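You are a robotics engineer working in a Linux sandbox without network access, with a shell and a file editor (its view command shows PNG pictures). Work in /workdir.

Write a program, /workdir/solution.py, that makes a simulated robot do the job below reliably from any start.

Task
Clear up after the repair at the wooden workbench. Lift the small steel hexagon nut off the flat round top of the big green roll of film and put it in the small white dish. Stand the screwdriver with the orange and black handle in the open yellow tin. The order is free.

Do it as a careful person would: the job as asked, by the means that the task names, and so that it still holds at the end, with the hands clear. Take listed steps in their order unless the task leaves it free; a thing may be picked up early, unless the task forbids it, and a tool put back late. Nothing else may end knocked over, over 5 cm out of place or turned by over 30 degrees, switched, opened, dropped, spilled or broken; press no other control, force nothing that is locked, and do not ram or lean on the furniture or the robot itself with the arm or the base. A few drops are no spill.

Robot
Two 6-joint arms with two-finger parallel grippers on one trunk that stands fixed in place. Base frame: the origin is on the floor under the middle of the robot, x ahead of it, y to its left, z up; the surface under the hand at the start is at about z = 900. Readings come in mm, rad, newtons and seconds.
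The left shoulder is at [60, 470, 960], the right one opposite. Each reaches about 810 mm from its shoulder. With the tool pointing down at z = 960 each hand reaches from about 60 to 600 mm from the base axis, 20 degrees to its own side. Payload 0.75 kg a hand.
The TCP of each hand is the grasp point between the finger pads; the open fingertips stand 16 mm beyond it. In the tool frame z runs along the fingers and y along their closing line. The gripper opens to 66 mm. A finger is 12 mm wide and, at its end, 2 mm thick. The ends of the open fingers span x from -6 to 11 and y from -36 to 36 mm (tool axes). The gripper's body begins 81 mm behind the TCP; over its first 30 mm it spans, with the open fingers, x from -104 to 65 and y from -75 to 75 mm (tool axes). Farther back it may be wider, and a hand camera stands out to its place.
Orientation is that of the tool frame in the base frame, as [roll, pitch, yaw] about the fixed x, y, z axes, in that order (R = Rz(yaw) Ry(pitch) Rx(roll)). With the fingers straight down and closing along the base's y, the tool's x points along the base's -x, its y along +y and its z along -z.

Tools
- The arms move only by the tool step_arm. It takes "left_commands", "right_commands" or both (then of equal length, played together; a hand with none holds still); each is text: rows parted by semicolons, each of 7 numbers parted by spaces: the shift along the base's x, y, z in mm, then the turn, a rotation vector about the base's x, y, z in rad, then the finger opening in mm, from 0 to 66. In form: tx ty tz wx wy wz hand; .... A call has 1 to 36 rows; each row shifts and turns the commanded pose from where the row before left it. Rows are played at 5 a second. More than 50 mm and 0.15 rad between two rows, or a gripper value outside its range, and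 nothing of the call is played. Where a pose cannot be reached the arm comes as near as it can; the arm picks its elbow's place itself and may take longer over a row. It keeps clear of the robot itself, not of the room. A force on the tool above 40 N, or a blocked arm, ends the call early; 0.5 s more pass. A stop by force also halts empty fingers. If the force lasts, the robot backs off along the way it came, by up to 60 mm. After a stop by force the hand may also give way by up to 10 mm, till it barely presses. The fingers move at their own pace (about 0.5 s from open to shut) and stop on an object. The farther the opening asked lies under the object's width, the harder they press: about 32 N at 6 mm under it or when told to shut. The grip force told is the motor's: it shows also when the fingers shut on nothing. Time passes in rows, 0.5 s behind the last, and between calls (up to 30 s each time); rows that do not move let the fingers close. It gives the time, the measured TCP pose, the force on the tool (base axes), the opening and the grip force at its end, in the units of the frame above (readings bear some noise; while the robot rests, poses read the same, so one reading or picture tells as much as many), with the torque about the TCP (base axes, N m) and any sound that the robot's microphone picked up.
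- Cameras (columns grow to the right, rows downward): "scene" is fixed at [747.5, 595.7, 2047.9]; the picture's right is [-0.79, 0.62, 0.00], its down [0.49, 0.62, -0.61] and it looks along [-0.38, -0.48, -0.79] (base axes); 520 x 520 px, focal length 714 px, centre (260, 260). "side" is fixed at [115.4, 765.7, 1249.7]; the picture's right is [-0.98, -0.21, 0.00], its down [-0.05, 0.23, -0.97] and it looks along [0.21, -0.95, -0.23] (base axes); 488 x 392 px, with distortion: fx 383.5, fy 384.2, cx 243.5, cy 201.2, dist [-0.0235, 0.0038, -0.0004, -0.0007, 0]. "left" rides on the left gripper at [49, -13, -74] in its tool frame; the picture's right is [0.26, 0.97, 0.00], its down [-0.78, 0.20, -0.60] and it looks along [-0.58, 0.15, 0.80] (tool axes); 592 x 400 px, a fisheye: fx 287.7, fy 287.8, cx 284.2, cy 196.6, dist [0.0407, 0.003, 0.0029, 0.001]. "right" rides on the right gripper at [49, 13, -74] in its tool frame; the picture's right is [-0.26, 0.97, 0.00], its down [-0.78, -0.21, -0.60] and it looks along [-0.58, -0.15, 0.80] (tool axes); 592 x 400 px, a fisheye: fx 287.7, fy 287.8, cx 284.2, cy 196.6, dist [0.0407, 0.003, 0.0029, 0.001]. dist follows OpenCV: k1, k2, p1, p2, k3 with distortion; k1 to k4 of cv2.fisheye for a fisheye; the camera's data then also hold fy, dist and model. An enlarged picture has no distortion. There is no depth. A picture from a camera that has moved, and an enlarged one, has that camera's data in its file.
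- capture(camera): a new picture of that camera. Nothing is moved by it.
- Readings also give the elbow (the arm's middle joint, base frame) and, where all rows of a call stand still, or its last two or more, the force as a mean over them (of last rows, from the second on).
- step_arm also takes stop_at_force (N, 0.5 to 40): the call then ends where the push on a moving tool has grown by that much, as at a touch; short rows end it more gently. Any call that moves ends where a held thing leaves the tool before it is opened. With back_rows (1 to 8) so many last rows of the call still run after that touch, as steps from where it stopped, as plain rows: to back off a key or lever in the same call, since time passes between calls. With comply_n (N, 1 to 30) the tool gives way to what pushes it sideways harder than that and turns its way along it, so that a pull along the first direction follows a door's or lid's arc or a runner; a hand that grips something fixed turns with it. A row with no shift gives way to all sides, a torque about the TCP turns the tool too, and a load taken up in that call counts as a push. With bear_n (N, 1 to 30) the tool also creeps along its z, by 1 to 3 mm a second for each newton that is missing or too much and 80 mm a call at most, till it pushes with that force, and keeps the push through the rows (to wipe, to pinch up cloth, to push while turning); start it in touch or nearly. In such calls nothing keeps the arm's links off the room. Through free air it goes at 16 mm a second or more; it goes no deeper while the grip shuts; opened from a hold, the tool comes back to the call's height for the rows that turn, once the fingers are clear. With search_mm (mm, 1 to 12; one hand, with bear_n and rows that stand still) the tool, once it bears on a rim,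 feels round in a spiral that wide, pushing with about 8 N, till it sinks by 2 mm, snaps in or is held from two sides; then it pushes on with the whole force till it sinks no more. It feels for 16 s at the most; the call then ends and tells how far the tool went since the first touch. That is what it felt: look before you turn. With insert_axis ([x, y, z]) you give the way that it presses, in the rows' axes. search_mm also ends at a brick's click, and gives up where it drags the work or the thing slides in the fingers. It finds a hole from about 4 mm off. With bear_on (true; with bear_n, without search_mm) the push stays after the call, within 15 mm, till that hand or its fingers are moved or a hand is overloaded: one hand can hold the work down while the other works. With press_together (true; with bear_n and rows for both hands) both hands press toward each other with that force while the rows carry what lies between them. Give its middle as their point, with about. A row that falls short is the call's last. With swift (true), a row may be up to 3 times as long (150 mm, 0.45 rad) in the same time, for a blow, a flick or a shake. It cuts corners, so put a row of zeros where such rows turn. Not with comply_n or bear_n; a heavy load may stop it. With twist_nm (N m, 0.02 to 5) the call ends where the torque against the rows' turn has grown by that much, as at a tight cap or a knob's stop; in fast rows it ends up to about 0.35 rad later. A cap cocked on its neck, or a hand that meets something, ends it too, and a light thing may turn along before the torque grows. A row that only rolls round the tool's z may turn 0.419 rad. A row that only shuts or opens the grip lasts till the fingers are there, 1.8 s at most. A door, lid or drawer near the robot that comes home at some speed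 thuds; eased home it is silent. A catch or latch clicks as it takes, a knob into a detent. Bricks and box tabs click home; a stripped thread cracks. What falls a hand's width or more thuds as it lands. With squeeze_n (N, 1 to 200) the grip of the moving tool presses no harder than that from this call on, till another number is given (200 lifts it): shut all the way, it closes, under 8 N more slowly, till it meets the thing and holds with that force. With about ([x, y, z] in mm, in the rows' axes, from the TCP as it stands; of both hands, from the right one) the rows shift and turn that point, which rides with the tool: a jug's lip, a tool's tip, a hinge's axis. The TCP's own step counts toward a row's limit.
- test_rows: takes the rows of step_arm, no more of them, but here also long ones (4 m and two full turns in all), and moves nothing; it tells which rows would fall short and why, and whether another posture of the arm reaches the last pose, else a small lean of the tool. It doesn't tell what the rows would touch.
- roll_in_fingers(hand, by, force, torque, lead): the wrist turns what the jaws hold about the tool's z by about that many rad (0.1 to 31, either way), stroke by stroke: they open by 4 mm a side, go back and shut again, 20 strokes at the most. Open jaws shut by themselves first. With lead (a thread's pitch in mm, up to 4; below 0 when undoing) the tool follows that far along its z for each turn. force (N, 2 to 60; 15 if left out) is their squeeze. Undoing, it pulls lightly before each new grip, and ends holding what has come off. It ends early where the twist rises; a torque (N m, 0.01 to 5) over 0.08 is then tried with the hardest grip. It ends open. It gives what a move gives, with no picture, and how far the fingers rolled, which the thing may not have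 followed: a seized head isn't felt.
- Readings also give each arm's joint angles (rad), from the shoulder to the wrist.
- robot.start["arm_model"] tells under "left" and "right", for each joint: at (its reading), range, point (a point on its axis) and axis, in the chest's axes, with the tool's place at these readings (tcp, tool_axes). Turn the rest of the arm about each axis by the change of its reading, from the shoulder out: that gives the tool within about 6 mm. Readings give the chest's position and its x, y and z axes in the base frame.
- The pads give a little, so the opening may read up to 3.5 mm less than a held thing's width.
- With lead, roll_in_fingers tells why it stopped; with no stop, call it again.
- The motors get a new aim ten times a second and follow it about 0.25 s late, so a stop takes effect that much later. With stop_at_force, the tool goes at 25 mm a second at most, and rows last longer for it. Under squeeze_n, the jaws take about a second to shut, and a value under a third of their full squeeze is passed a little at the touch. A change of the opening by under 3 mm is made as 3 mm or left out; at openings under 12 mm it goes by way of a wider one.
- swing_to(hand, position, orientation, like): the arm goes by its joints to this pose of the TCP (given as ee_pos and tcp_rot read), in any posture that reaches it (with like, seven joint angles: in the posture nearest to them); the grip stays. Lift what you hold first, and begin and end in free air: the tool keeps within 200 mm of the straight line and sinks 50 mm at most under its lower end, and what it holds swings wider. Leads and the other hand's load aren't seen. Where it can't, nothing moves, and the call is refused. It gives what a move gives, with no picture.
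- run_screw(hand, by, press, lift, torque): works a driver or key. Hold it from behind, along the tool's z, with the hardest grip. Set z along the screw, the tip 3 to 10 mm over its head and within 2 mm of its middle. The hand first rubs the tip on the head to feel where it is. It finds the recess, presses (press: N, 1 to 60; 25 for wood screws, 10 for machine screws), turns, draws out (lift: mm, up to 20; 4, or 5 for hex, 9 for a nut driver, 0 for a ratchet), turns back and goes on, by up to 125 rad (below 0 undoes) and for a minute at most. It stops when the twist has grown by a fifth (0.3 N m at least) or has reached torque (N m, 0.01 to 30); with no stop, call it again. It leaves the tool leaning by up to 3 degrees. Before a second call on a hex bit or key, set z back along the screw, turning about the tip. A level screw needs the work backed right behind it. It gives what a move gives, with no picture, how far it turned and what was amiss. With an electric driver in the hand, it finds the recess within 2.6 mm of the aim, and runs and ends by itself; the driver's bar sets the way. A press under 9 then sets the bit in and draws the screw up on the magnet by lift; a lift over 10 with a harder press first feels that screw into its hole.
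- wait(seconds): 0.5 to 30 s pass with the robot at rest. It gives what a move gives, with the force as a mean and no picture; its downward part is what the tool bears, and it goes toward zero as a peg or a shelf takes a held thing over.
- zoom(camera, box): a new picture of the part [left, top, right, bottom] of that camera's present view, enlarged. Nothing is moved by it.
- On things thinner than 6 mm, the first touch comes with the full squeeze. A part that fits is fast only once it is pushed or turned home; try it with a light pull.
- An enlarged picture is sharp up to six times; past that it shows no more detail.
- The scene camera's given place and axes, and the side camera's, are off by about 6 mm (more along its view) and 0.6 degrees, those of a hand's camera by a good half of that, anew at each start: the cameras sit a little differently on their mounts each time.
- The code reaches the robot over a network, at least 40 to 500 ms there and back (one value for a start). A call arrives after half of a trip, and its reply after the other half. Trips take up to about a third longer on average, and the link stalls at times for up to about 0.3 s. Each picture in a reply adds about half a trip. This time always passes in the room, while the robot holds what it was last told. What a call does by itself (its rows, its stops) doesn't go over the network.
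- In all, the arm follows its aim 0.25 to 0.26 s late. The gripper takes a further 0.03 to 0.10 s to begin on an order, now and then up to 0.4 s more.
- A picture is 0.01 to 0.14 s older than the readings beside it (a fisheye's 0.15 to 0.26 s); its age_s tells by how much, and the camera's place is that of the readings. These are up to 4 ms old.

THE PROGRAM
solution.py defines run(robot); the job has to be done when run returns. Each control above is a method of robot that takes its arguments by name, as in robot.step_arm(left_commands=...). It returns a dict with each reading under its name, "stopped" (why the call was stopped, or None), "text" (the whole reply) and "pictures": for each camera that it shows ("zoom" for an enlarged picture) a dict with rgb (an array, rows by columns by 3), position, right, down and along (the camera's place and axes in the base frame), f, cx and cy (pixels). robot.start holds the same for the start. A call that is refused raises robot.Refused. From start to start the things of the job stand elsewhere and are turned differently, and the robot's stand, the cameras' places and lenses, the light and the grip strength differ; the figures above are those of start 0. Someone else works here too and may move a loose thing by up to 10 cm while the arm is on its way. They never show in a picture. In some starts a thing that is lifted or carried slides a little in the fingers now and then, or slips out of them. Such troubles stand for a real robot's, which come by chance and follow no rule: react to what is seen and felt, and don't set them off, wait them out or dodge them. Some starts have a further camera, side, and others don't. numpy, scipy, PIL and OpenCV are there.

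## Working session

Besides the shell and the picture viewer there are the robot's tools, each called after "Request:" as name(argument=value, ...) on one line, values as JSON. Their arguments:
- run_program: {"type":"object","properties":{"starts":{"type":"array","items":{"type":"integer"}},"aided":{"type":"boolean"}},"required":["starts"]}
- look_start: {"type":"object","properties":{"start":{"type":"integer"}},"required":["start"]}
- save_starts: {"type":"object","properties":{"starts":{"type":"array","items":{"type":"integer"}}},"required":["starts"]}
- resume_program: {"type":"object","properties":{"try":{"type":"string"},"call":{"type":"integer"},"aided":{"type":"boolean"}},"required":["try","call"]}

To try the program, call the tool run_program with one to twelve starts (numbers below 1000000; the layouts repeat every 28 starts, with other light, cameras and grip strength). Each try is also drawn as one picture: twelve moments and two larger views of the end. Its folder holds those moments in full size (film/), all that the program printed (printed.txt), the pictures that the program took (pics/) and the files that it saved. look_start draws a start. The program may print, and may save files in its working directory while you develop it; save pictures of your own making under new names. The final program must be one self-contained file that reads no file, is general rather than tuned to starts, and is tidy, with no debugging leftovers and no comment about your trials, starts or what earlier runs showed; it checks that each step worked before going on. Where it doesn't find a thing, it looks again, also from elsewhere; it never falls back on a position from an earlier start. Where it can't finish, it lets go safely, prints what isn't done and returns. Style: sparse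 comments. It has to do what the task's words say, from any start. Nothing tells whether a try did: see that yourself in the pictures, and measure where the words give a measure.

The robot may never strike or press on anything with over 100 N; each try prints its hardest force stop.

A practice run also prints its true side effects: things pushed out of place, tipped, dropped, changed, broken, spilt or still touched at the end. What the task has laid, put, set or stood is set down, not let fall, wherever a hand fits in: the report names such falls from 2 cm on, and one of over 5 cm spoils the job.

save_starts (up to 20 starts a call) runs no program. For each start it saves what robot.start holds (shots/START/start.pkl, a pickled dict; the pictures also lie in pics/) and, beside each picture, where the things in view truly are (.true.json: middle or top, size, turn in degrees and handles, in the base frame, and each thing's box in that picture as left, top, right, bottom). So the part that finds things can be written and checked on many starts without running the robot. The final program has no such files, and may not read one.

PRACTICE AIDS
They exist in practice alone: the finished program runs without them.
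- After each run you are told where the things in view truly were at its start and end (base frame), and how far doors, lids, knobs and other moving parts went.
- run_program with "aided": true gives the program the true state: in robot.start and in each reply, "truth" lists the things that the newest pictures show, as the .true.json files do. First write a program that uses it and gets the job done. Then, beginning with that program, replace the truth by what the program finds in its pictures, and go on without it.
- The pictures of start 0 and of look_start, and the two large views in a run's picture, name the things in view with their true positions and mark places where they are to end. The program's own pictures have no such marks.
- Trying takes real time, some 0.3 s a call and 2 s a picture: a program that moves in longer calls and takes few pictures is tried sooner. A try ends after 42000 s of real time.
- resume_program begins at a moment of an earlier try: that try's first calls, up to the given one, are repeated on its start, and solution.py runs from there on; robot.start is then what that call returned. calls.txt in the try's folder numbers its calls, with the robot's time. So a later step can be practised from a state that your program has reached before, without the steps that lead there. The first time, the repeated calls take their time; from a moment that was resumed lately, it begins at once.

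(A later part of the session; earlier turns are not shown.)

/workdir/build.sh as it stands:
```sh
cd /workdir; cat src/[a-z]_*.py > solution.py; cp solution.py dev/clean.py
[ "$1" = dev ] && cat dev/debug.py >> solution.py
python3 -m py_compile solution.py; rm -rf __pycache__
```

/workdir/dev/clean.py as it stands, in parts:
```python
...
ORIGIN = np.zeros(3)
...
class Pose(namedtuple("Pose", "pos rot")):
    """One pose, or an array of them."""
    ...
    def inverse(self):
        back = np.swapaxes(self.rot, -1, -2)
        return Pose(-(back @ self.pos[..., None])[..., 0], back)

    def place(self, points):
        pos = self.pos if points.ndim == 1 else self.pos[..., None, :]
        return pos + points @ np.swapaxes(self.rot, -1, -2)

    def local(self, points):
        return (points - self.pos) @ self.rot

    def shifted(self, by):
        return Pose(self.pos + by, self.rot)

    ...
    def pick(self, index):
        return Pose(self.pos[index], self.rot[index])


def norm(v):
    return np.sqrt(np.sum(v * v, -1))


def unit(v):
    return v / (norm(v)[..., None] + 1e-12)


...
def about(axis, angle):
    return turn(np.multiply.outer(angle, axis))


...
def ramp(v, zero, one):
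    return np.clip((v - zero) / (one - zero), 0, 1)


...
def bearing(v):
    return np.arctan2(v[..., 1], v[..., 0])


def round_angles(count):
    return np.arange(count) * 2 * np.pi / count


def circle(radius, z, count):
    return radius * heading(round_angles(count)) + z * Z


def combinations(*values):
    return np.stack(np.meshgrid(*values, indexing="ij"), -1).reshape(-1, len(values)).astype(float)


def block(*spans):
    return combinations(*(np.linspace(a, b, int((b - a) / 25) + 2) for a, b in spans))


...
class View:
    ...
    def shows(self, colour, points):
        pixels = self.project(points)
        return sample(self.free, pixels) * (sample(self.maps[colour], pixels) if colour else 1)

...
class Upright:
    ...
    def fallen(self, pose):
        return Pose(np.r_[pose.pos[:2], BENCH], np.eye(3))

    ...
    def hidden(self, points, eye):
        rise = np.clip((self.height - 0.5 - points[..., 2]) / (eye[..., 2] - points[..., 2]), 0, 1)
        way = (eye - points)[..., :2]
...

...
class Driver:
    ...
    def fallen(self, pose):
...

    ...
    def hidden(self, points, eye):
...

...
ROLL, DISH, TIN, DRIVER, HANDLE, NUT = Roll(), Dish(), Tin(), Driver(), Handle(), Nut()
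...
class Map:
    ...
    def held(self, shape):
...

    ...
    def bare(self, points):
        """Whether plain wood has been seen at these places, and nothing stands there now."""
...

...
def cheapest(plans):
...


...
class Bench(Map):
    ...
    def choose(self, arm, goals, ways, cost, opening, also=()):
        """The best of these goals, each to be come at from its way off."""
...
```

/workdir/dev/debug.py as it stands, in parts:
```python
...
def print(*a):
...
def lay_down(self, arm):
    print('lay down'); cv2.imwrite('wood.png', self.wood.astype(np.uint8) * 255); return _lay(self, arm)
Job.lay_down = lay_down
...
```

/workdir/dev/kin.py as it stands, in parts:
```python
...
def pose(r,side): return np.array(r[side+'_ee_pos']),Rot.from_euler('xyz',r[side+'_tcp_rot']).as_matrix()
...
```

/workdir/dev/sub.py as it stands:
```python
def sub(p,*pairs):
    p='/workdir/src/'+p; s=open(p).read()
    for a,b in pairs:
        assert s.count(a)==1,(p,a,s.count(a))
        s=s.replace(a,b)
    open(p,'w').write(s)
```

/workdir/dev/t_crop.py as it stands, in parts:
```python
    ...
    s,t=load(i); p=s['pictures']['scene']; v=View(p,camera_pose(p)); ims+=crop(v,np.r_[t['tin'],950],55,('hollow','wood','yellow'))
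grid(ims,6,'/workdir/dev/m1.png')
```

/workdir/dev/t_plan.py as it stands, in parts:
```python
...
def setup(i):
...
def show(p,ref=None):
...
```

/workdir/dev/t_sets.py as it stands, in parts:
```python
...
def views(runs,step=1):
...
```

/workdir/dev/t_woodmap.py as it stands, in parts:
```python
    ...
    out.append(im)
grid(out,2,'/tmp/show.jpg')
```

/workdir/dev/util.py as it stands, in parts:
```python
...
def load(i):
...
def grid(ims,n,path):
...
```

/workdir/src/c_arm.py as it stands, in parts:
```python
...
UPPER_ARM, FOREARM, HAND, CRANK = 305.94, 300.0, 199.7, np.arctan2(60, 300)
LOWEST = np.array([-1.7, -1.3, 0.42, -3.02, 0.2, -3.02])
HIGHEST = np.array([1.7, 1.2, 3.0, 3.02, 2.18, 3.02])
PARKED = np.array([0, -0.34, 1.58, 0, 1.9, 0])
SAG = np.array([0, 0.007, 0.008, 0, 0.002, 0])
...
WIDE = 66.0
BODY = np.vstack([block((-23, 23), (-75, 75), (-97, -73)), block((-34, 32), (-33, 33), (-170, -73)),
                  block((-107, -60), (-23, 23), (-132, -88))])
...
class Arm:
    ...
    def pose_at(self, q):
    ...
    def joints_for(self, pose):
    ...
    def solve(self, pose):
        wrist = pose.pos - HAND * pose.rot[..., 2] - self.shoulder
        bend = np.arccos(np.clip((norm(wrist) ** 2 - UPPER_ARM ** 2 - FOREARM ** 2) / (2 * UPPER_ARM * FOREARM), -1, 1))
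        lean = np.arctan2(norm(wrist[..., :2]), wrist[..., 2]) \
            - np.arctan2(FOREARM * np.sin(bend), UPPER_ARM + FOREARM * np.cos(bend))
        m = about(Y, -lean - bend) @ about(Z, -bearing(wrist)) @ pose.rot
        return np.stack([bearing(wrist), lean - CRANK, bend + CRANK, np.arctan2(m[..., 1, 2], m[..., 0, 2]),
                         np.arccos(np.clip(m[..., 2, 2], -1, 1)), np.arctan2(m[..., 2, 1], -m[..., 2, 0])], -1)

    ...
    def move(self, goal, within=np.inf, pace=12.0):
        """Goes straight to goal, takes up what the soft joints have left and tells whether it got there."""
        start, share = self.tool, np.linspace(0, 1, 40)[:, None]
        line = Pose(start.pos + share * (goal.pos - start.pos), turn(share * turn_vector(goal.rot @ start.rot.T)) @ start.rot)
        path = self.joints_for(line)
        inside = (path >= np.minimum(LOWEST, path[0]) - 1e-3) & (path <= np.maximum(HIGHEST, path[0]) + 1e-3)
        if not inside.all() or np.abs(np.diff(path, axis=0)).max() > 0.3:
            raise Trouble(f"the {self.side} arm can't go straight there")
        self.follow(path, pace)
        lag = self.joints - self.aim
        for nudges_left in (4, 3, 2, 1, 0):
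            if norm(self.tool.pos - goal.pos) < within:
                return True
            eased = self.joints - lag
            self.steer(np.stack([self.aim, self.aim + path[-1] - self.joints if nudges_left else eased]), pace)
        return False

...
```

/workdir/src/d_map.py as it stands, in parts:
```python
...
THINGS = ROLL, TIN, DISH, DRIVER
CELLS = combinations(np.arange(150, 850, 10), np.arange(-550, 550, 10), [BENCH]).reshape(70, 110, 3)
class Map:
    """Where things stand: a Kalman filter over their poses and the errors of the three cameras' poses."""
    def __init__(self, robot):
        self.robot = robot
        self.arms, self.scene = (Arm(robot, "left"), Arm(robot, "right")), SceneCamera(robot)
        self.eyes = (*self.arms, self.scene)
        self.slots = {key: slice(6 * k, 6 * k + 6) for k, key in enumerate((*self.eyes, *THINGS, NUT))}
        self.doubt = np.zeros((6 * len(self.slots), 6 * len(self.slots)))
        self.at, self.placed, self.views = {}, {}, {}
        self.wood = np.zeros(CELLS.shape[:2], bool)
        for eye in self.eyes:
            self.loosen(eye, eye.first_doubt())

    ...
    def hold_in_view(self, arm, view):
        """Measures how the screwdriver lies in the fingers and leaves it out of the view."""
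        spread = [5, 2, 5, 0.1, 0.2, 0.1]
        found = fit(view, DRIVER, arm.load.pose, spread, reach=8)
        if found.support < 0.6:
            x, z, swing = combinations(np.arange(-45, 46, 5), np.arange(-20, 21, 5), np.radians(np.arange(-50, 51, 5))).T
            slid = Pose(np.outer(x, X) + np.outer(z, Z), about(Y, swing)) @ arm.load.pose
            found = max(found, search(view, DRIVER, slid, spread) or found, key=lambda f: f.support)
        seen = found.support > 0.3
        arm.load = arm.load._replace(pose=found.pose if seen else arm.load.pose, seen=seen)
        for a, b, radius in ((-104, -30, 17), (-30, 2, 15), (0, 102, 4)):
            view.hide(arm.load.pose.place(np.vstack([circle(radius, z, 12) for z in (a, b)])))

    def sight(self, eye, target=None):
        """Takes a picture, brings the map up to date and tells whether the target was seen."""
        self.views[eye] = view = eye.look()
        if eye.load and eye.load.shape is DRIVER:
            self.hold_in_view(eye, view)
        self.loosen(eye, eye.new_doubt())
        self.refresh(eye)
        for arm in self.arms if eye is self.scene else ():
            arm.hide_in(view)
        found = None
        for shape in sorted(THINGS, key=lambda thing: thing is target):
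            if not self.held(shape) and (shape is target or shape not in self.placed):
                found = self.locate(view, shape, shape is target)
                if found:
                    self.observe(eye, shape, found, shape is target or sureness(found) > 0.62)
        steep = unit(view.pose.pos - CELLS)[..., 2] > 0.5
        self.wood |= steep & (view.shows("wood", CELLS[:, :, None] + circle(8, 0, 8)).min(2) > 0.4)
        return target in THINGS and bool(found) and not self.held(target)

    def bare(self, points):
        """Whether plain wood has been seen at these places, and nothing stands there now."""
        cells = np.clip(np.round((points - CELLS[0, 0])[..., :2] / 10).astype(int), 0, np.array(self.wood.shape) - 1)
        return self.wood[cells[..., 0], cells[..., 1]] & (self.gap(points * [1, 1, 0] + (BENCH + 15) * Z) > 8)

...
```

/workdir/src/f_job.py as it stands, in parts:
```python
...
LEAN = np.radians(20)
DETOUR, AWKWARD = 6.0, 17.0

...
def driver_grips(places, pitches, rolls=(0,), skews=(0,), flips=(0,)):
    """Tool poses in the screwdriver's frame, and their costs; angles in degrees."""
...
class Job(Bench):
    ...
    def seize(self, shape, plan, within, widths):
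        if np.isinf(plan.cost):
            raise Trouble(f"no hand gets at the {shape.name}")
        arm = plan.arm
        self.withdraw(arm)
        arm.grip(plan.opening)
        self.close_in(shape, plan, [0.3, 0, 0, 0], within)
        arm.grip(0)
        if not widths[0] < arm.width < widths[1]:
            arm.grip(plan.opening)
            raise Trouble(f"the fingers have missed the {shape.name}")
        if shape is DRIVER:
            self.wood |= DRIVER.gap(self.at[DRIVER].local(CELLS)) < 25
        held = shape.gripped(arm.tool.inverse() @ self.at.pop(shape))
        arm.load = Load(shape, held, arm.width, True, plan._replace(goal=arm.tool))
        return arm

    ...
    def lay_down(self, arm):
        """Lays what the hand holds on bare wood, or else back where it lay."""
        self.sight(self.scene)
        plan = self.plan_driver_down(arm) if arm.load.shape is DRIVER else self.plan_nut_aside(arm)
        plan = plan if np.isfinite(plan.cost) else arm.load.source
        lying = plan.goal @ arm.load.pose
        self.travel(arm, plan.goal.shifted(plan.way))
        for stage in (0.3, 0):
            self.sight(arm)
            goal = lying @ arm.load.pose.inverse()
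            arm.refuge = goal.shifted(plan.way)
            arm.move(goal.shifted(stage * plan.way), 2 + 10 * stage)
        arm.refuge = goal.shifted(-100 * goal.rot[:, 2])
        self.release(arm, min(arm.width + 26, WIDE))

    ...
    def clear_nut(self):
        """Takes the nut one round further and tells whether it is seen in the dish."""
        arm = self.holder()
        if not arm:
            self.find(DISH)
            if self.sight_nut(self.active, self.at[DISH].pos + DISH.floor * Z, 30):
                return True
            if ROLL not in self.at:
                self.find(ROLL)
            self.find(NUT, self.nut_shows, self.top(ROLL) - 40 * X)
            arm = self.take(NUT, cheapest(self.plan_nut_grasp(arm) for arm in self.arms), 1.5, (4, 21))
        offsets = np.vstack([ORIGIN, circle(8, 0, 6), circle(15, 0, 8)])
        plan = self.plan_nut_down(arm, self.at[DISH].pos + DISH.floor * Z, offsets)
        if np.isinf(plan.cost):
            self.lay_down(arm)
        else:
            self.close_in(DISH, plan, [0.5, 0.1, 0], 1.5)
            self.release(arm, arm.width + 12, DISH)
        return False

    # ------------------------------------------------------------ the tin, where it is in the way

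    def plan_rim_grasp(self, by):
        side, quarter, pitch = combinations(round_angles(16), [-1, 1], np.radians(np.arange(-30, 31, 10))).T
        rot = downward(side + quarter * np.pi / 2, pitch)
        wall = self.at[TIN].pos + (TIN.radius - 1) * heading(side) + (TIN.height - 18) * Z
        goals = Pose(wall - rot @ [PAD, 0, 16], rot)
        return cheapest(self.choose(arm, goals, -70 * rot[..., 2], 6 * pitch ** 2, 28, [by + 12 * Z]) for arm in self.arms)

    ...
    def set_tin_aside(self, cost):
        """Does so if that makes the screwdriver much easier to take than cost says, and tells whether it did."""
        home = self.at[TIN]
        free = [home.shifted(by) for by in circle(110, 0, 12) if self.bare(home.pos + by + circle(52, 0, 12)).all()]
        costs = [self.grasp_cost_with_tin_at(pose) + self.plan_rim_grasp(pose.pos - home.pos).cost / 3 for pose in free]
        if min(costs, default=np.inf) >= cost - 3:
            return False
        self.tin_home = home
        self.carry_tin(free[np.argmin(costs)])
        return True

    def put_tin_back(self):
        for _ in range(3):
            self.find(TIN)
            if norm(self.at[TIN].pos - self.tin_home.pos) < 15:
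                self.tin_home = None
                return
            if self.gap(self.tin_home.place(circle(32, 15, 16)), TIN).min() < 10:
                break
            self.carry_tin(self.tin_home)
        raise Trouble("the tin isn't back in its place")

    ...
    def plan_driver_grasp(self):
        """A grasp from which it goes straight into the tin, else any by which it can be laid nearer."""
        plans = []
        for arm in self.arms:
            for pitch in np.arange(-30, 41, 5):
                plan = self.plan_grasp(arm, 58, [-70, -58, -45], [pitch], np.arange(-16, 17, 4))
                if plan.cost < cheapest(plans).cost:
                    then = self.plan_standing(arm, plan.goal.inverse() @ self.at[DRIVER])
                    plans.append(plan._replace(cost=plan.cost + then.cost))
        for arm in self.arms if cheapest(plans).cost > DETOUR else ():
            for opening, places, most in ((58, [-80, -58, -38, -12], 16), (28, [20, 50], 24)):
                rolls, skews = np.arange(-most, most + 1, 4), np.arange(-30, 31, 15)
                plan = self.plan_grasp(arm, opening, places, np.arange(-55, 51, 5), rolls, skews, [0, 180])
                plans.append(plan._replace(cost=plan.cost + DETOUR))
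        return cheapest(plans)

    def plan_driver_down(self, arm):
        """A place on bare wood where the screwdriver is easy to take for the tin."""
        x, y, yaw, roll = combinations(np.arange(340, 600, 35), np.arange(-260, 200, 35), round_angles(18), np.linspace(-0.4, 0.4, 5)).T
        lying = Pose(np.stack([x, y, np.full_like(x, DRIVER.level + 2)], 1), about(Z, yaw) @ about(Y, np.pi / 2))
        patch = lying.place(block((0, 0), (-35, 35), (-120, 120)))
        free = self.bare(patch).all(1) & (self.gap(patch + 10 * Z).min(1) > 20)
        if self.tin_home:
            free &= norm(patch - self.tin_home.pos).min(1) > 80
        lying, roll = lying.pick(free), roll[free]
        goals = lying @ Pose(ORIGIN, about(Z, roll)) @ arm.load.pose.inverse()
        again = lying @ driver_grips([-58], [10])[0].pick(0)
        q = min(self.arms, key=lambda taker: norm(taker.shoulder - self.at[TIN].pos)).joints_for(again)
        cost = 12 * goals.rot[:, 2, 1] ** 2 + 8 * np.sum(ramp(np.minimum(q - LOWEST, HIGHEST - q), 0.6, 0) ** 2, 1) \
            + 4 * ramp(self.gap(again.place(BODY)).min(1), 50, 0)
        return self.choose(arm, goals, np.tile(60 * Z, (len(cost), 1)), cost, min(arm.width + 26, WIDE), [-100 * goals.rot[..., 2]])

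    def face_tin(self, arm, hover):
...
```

```bash
cd /workdir/dev && cat > /tmp/p.py <<'EOF'
import sys; sys.path.insert(0,'/workdir/dev')
from sub import sub
sub('c_arm.py',
 ('(2 * UPPER_ARM * FOREARM), -1, 1))','(2 * UPPER_ARM * FOREARM), -1, 0.985))'),
 ('''        inside = (path >= np.minimum(LOWEST, path[0]) - 1e-3) & (path <= np.maximum(HIGHEST, path[0]) + 1e-3)
        if not inside.all() or np.abs(np.diff(path, axis=0)).max() > 0.3:
''','''        path = np.clip(path, np.minimum(LOWEST - SPARE, path[0]), np.maximum(HIGHEST, path[0]))
        if norm(self.pose_at(path).pos - line.pos).max() > 15 or np.abs(np.diff(path, axis=0)).max() > 0.3:
'''),
 ('''PARKED =''','''SPARE = np.array([0, 0, 0.15, 0, 0.1, 0])
PARKED ='''))
sub('f_job.py',
 ('''        return cheapest(self.choose(arm, goals, -70 * rot[..., 2], 6 * pitch ** 2, 28, [by + 12 * Z]) for arm in self.arms)''',
  '''        ways = -70 * rot[..., 2]
        return cheapest(self.choose(arm, goals, ways, 6 * pitch ** 2, 28, [by, by + ways]) for arm in self.arms)'''),
 ('''self.plan_driver_down(arm) if''','''self.plan_driver_down(arm, arm.load.pose, arm.width) if'''),
 ('''                plans.append(plan._replace(cost=plan.cost + DETOUR))
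''','''                if plan.cost + DETOUR < cheapest(plans).cost:
                    then = self.plan_driver_down(arm, plan.goal.inverse() @ self.at[DRIVER], opening - 26)
                    plans.append(plan._replace(cost=plan.cost + DETOUR + then.cost / 3))
'''),
 ('''    def plan_driver_down(self, arm):''','''    def plan_driver_down(self, arm, held, width):'''),
 ('''        x, y, yaw, roll = combinations(np.arange(340, 600, 35), np.arange(-260, 200, 35), round_angles(18), np.linspace(-0.4, 0.4, 5)).T
        lying = Pose(np.stack([x, y, np.full_like(x, DRIVER.level + 2)], 1), about(Z, yaw) @ about(Y, np.pi / 2))
        patch = lying.place(block((0, 0), (-35, 35), (-120, 120)))
        free = self.bare(patch).all(1) & (self.gap(patch + 10 * Z).min(1) > 20)
        if self.tin_home:
            free &= norm(patch - self.tin_home.pos).min(1) > 80
        lying, roll = lying.pick(free), roll[free]
        goals = lying @ Pose(ORIGIN, about(Z, roll)) @ arm.load.pose.inverse()
        again = lying @ driver_grips([-58], [10])[0].pick(0)
        q = min(self.arms, key=lambda taker: norm(taker.shoulder - self.at[TIN].pos)).joints_for(again)
        cost = 12 * goals.rot[:, 2, 1] ** 2 + 8 * np.sum(ramp(np.minimum(q - LOWEST, HIGHEST - q), 0.6, 0) ** 2, 1) \\
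            + 4 * ramp(self.gap(again.place(BODY)).min(1), 50, 0)
        return self.choose(arm, goals, np.tile(60 * Z, (len(cost), 1)), cost, min(arm.width + 26, WIDE), [-100 * goals.rot[..., 2]])
''','''        tin = self.tin_home or self.at[TIN]
        x, y, yaw = combinations(np.arange(330, 620, 25), np.arange(-290, 200, 25), round_angles(24)).T
        lying = Pose(np.stack([x, y, np.full_like(x, DRIVER.level + 2)], 1), about(Z, yaw) @ about(Y, np.pi / 2))
        patch = lying.place(block((0, 0), (-32, 32), (-115, 115)))
        lying = lying.pick(self.bare(patch).all(1) & (norm(patch - tin.pos).min(1) > 62))
        again = lying @ driver_grips([-58], [10])[0].pick(0)
        q = min(self.arms, key=lambda taker: norm(taker.shoulder - tin.pos)).joints_for(again)
        body = again.place(BODY)
        gap = np.minimum(self.gap(body, TIN), TIN.gap(tin.local(body))).min(1)
        cost = 8 * np.sum(ramp(np.minimum(q - LOWEST, HIGHEST - q), 0.6, 0) ** 2, 1) + 6 * ramp(gap, 50, 0)
        k, roll = combinations(np.argsort(cost)[:600], np.linspace(-0.4, 0.4, 5)).T
        goals = lying.pick(k.astype(int)) @ Pose(ORIGIN, about(Z, roll)) @ held.inverse()
        cost = cost[k.astype(int)] + 12 * goals.rot[:, 2, 1] ** 2
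        ways = np.tile(60 * Z, (len(cost), 1))
        return self.choose(arm, goals, ways, cost, min(width + 26, WIDE), [-100 * goals.rot[..., 2]])
'''),
 ('''        costs = [self.grasp''','''        self.tin_home = home
        costs = [self.grasp'''),
 ('''            return False
        self.tin_home = home
''','''            self.tin_home = None
            return False
'''),
 ('DETOUR, AWKWARD = 6.0, 17.0','DETOUR, AWKWARD = 6.0, 18.0'))
EOF
python3 /tmp/p.py && cd .. && sh build.sh dev && cd dev && cat > t_aside.py <<'EOF'
from t_plan import *
j,t=setup(8); j.wood=cv2.imread('../runs/022_start36/wood.png',0)>0
home=j.at[TIN]
print(show(j.plan_driver_grasp(),j.at[DRIVER]))
j.tin_home=home
for by in circle(110,0,12):
    if j.bare(home.pos+by+circle(52,0,12)).all():
        t0=time.time(); j.at[TIN]=home.shifted(by); g=j.plan_driver_grasp(); out=[show(g,j.at[DRIVER])]
        if g.arm:
            h=g.goal.inverse()@j.at[DRIVER]; d=j.plan_driver_down(g.arm,h,5); l=d.goal@h; out+=[show(d),l.pos.round(),np.degrees(bearing(l.rot[:,2])).round()]
            old=j.at[DRIVER]; j.at[DRIVER]=DRIVER.fallen(l); j.at[TIN]=home; out+=[show(j.plan_driver_grasp(),j.at[DRIVER])]; j.at[DRIVER]=old
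        j.at[TIN]=home
        print(by.round(), *out, '%.1f'%j.plan_rim_grasp(by).cost, round(time.time()-t0,1),sep=' | ')
for i,r in((11,'019_start11'),(25,'018_start25')):
    j,t=setup(i)
    try: j.wood=cv2.imread(f'../runs/{r}/wood.png',0)>0
    except Exception: j.wood[12:]=True
    t0=time.time(); g=j.plan_driver_grasp(); h=g.goal.inverse()@j.at[DRIVER]; d=j.plan_driver_down(g.arm,h,30); l=d.goal@h
    print(i,show(g,j.at[DRIVER]),show(d),l.pos.round(),np.degrees(bearing(l.rot[:,2])).round(),time.time()-t0); j.at[DRIVER]=DRIVER.fallen(l); print('   ',show(j.plan_driver_grasp(),j.at[DRIVER]))
EOF
python3 t_aside.py
```

```text
NONE
[  0. 110.   0.] | r 12.8 tilt  36 q [ 43.  18.  55. 111.] s 56 b -30 | r  0.3 tilt  30 q [ 88. -31.  75. -66.] | [ 480. -290.  918.] | 120.0 | r  0.7 tilt   5 q [  81.    5.   75. -107.] s -55 b 5 | 3.5 | 0.9
[-55.  95.   0.] | r 13.0 tilt  36 q [ 43.  18.  55. 111.] s 56 b -30 | r  0.8 tilt  30 q [ 94. -33.  64. -79.] | [ 505. -290.  918.] | 135.0 | r  0.8 tilt   0 q [  70.    0.   78. -119.] s -55 b 0 | 0.9 | 0.9
[-95.  55.   0.] | r 15.3 tilt  36 q [ 43.  18.  55. 111.] s 56 b -30 | r  7.6 tilt  36 q [70. 35. 84. 36.] | [ 505. -290.  918.] | -45.0 | r  1.8 tilt  29 q [105. -32.  49. 105.] s -60 b 25 | 0.9 | 1.0
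[-110.    0.    0.] | r 18.8 tilt  36 q [ 43.  18.  55. 111.] s 56 b -30 | r 18.0 tilt  36 q [48. 31. 64. 83.] | [480.  35. 918.] | -60.0 | r 11.9 tilt  28 q [ 42.  16.  65. -83.] s 19 b -20 | 0.9 | 1.5
[-95. -55.   0.] | r 17.8 tilt  36 q [ 43.  18.  55. 111.] s 56 b -30 | r 15.2 tilt  36 q [63. 34. 61. 75.] | [480. -15. 918.] | -60.0 | r  2.6 tilt  22 q [ 41.  10.  70. 105.] s -52 b -15 | 0.9 | 0.8
[-55. -95.   0.] | r 17.7 tilt  36 q [ 43.  18.  55. 111.] s 56 b -30 | r 14.7 tilt  31 q [ 66.  28.  60. 100.] | [455.  10. 917.] | -75.0 | r  4.1 tilt  22 q [ 39.   3.  69. 125.] s -39 b -15 | 0.9 | 0.8
[  -0. -110.    0.] | r 13.6 tilt  34 q [ 42.   9.  54. -63.] s 49 b -25 | r  0.4 tilt  25 q [ 80. -22.  85. 120.] | [ 455. -290.  918.] | 105.0 | r  0.7 tilt  15 q [  93.   16.   70. -101.] s -56 b 15 | 0.9 | 0.9
[ 55. -95.   0.] | r 14.5 tilt  38 q [ 35.  14.  54. -49.] s 20 b -30 | r  0.5 tilt  30 q [ 86. -30.  77. 122.] | [ 480. -290.  918.] | 120.0 | r  0.7 tilt   5 q [  81.    5.   75. -107.] s -55 b 5 | 0.9 | 1.0
11 r  9.2 tilt  31 q [  48.  -19.   60. -125.] s -5 b -30 r  0.2 tilt  30 q [104.  28.  77.  49.] [ 380. -290.  918.] -45.0 1.0130550861358643
    r  0.7 tilt   5 q [111.  -6.  63.  88.] s -55 b 5
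25 r  9.3 tilt  35 q [  47.  -22.   55. -140.] s -6 b -35 r  0.2 tilt  35 q [110. -29.  81. -45.] [ 330. -290.  918.] 105.0 1.0881576538085938
    r  0.6 tilt   5 q [121.   6.  61. -87.] s -55 b 5[ WARN:0@9.748] global loadsave.cpp:275 findDecoder imread_('../runs/018_start25/wood.png'): can't open/read file: check file path/integrity
```

```bash
cd /workdir/dev && cat t_sets.py | head -24; cat > /tmp/p.py <<'EOF'
import sys; sys.path.insert(0,'/workdir/dev')
from sub import sub
sub('d_map.py',
 ('self.wood = np.zeros(CELLS.shape[:2], bool)','self.wood = np.zeros(CELLS.shape[:2])'),
 ('''        steep = unit(view.pose.pos - CELLS)[..., 2] > 0.5
        self.wood |= steep & (view.shows("wood", CELLS[:, :, None] + circle(8, 0, 8)).min(2) > 0.4)
''','''        self.note_wood(view)
'''),
 ('''    def bare(self''','''    def note_wood(self, view):
        """Each picture votes on where the bench is bare; the nearer, the more it counts."""
        eye, rings = view.pose.pos, CELLS[:, :, None] + circle(7, 0, 10)
        clear = (unit(eye - CELLS)[..., 2] > 0.5) & (view.shows(None, rings).min(2) > 0.99)
        for shape in {ROLL, TIN, DISH} & set(self.at):
            clear &= ~shape.hidden(self.at[shape].local(rings), self.at[shape].local(eye)).any(2)
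        votes = np.where(view.shows("wood", rings).min(2) > 0.4, 1, -1)
        self.wood += clear * votes * (view.picture["f"] / norm(eye - CELLS)) ** 2

    def bare(self'''),
 ('return self.wood[cells[..., 0], cells[..., 1]] &','return (self.wood[cells[..., 0], cells[..., 1]] > 0) &'))
sub('f_job.py',('self.wood |= DRIVER.gap(self.at[DRIVER].local(CELLS)) < 25','self.wood[DRIVER.gap(self.at[DRIVER].local(CELLS)) < 25] = 1'))
EOF
python3 /tmp/p.py && sed -i "s/self.wood.astype(np.uint8) \* 255/(self.wood > 0).astype(np.uint8) * 255/" debug.py && cd .. && sh build.sh dev && cd dev && cat > t_wood.py <<'EOF'
from t_sets import *
names={s.name:s for s in (*THINGS,NUT)}
class M: pass
out=[]
for r in sys.argv[1:]:
    m=M(); m.wood=np.zeros(CELLS.shape[:2])
    for run,k,e,view in views(['../runs/'+r]):
        m.at={names[n]:Pose(*v) for n,v in e['at'].items()}
        Map.note_wood(m,view)
        if e['load'] and e['load'][0]=='screwdriver': break
    im=cv2.cvtColor(cv2.resize((np.sign(m.wood)*80+100).astype(np.uint8),None,fx=5,fy=5,interpolation=0),cv2.COLOR_GRAY2BGR)
    for n,t in e['truth'].items():
        p=np.array(t.get('centre') or t['top']); u=((p-CELLS[0,0])/2+2.5).astype(int).tolist(); cv2.circle(im,(u[1],u[0]),2,(0,0,255),-1); cv2.putText(im,n[:8],(u[1],u[0]),0,.4,(0,0,255))
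    out.append(im)
grid(out,3,'/tmp/show.jpg')
EOF
python3 t_wood.py 022_start36 022_start92 019_start11 018_start25 020_start17 020_start19 019_start12 019_start10 018_start21
```

```text
# true vs false fits on logged pictures
from vis import *
from t_err import world
BY={s.name:s for s in (*THINGS,NUT)}
def views(runs,step=1):
    for run in runs:
        L=pickle.load(open(f'{run}/log.pkl','rb'))
        for k,e in list(enumerate(L))[::step]:
            v=View(e['picture'],Pose(*e['camera'])); v.free=e['free'].astype(np.float32); v.doubt=e['doubt']
            yield run.split('/')[-1],k,e,v
def match(v,sh,f): return colour_match(v,sh,f.pose.pick(None),sh.patches)[0]
if __name__=='__main__':
    rows=[]
    for run,k,e,v in views(sorted(sum([glob.glob('../runs/'+a) for a in sys.argv[1:]],[]))):
        if e['side']=='scene' and k%5: continue
        T=e['truth']
        try: W=world(T)
        except KeyError: continue
        for sh in THINGS:
            t=W[sh]; lying=sh is not DRIVER or abs(t.pos[2]-915)<4 and not e['load']
            if lying and sh.name in e['at'] and norm(e['at'][sh.name][0]-t.pos)<20:
                f=fit(v,sh,Pose(*e['at'][sh.name]))
                if f.seen>.15: rows.append((run,k,e['side'],sh.name,True,f.support,f.seen,match(v,sh,f),e['target']==sh.name))
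            P=resting_poses(v,sh,(500,0),480); keep=(norm((P.pos-t.pos)[:,:2])>(40 if sh is not ROLL else 60))|(not lying)
```

View /tmp/show.jpg

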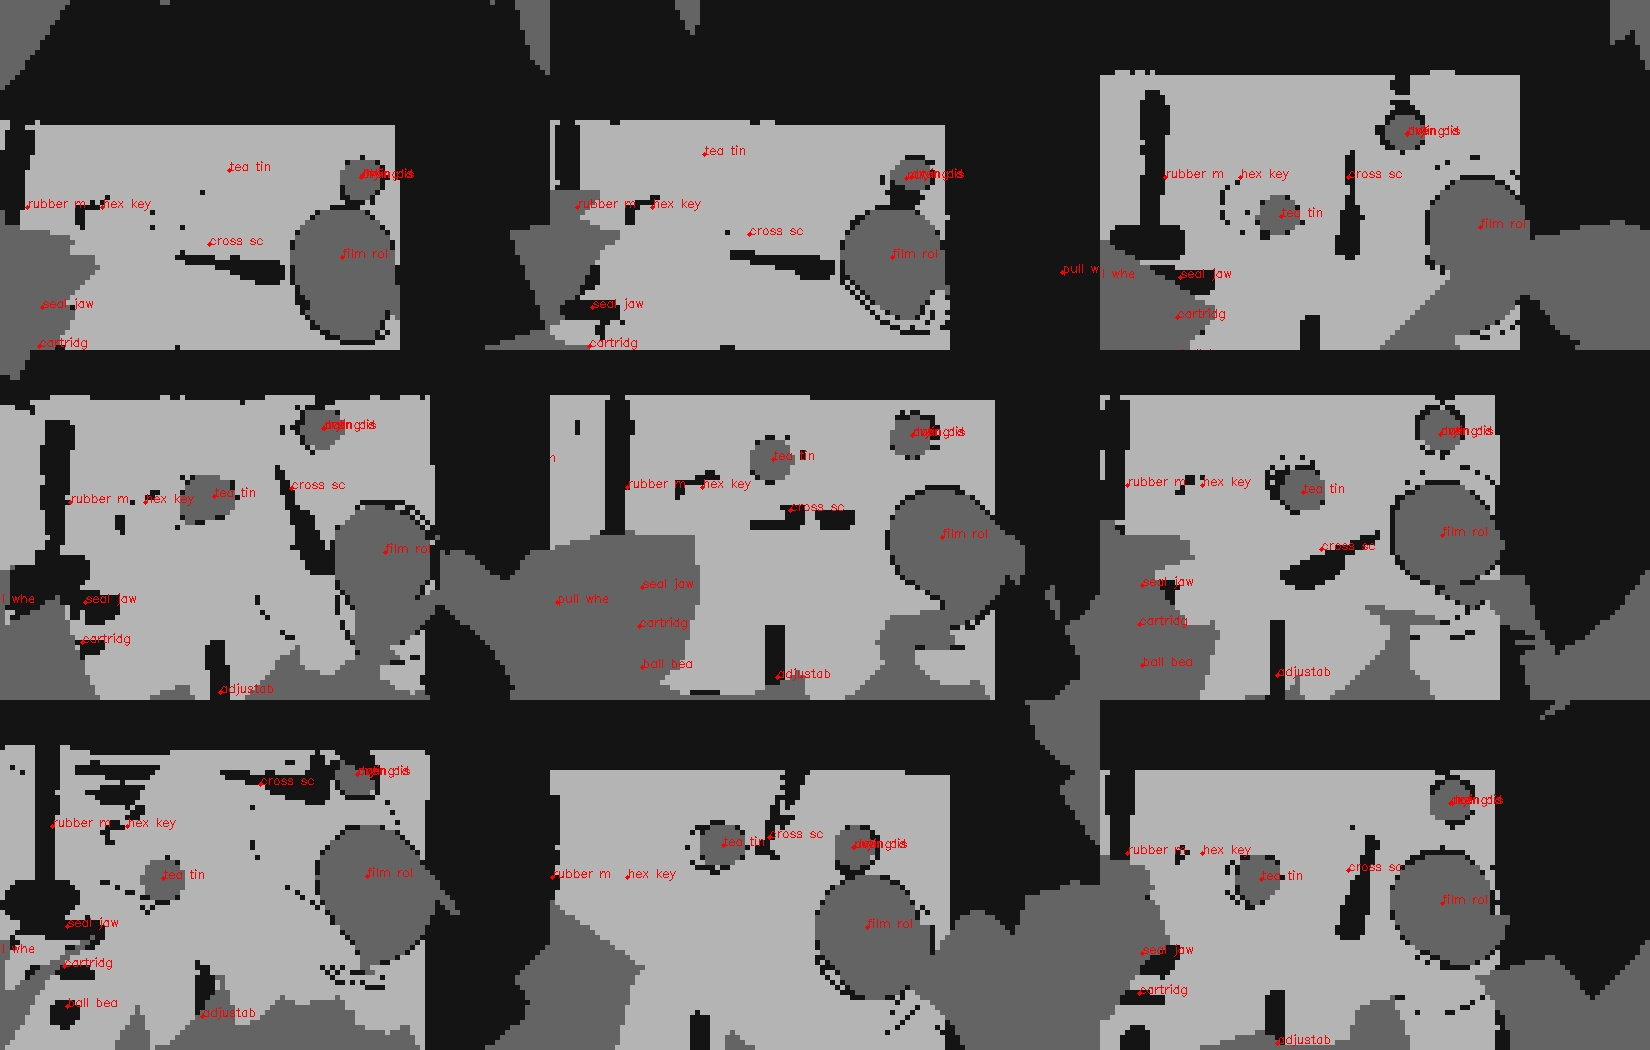

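```bash
cd /workdir/dev && cat > /tmp/p.py <<'EOF'
import sys; sys.path.insert(0,'/workdir/dev')
from sub import sub
sub('d_map.py',
 ('''        eye, rings = view.pose.pos, CELLS[:, :, None] + circle(7, 0, 10)
        clear = (unit(eye - CELLS)[..., 2] > 0.5) & (view.shows(None, rings).min(2) > 0.99)
''','''        eye = view.pose.pos
        inner, outer = (CELLS[:, :, None] + circle(radius, 0, 12) for radius in (7, 18))
        clear = (unit(eye - CELLS)[..., 2] > 0.5) & (view.shows(None, outer).min(2) > 0.99)
'''),
 ('self.at[shape].local(rings)','self.at[shape].local(outer)'),
 ('view.shows("wood", rings).min(2) > 0.4, 1, -1)','view.shows("wood", inner).min(2) > 0.5, 1, -3)'))
EOF
python3 /tmp/p.py && cd .. && sh build.sh dev && cd dev && python3 t_wood.py 022_start36 022_start92 019_start11 018_start25 020_start17 020_start19 019_start12 019_start10 018_start21
```

```text
(no output)
```

View /tmp/show.jpg

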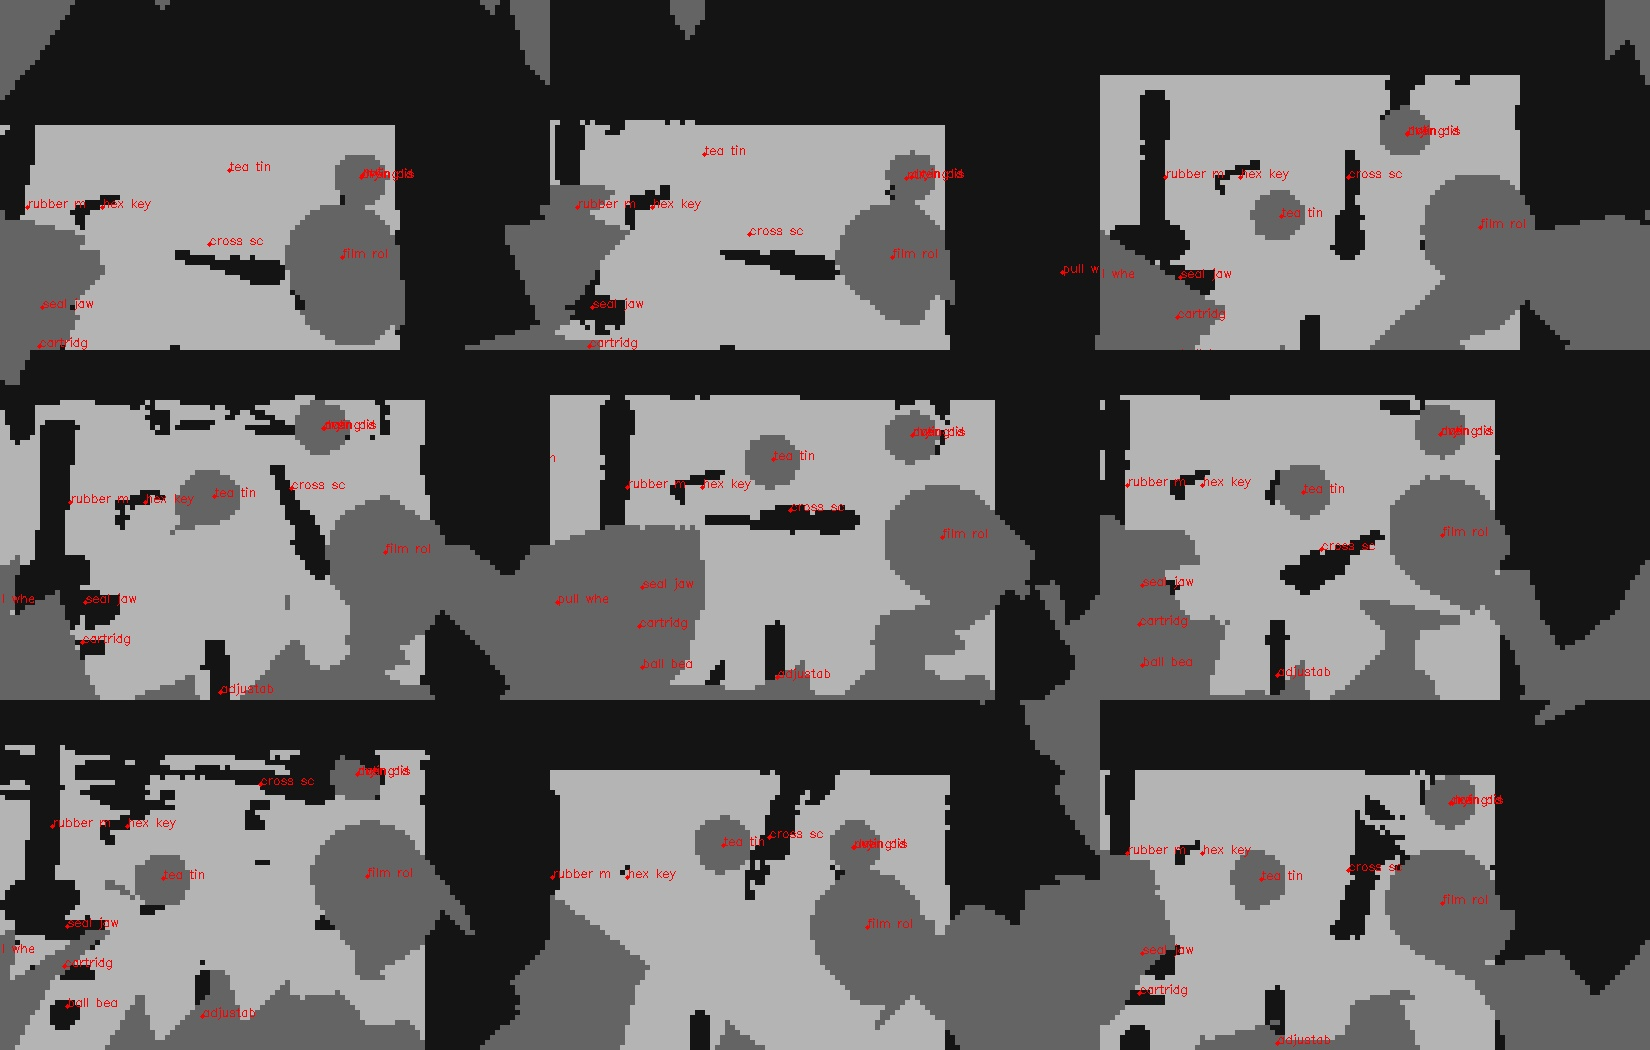

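```bash
cd /workdir && wc -l src/*.py && cat build.sh
```

```text
  112 src/a_base.py
  422 src/b_vision.py
  199 src/c_arm.py
  147 src/d_map.py
  143 src/e_bench.py
  343 src/f_job.py
 1366 total
cd /workdir; cat src/[a-z]_*.py > solution.py; cp solution.py dev/clean.py
[ "$1" = dev ] && cat dev/debug.py >> solution.py
python3 -m py_compile solution.py; rm -rf __pycache__
```

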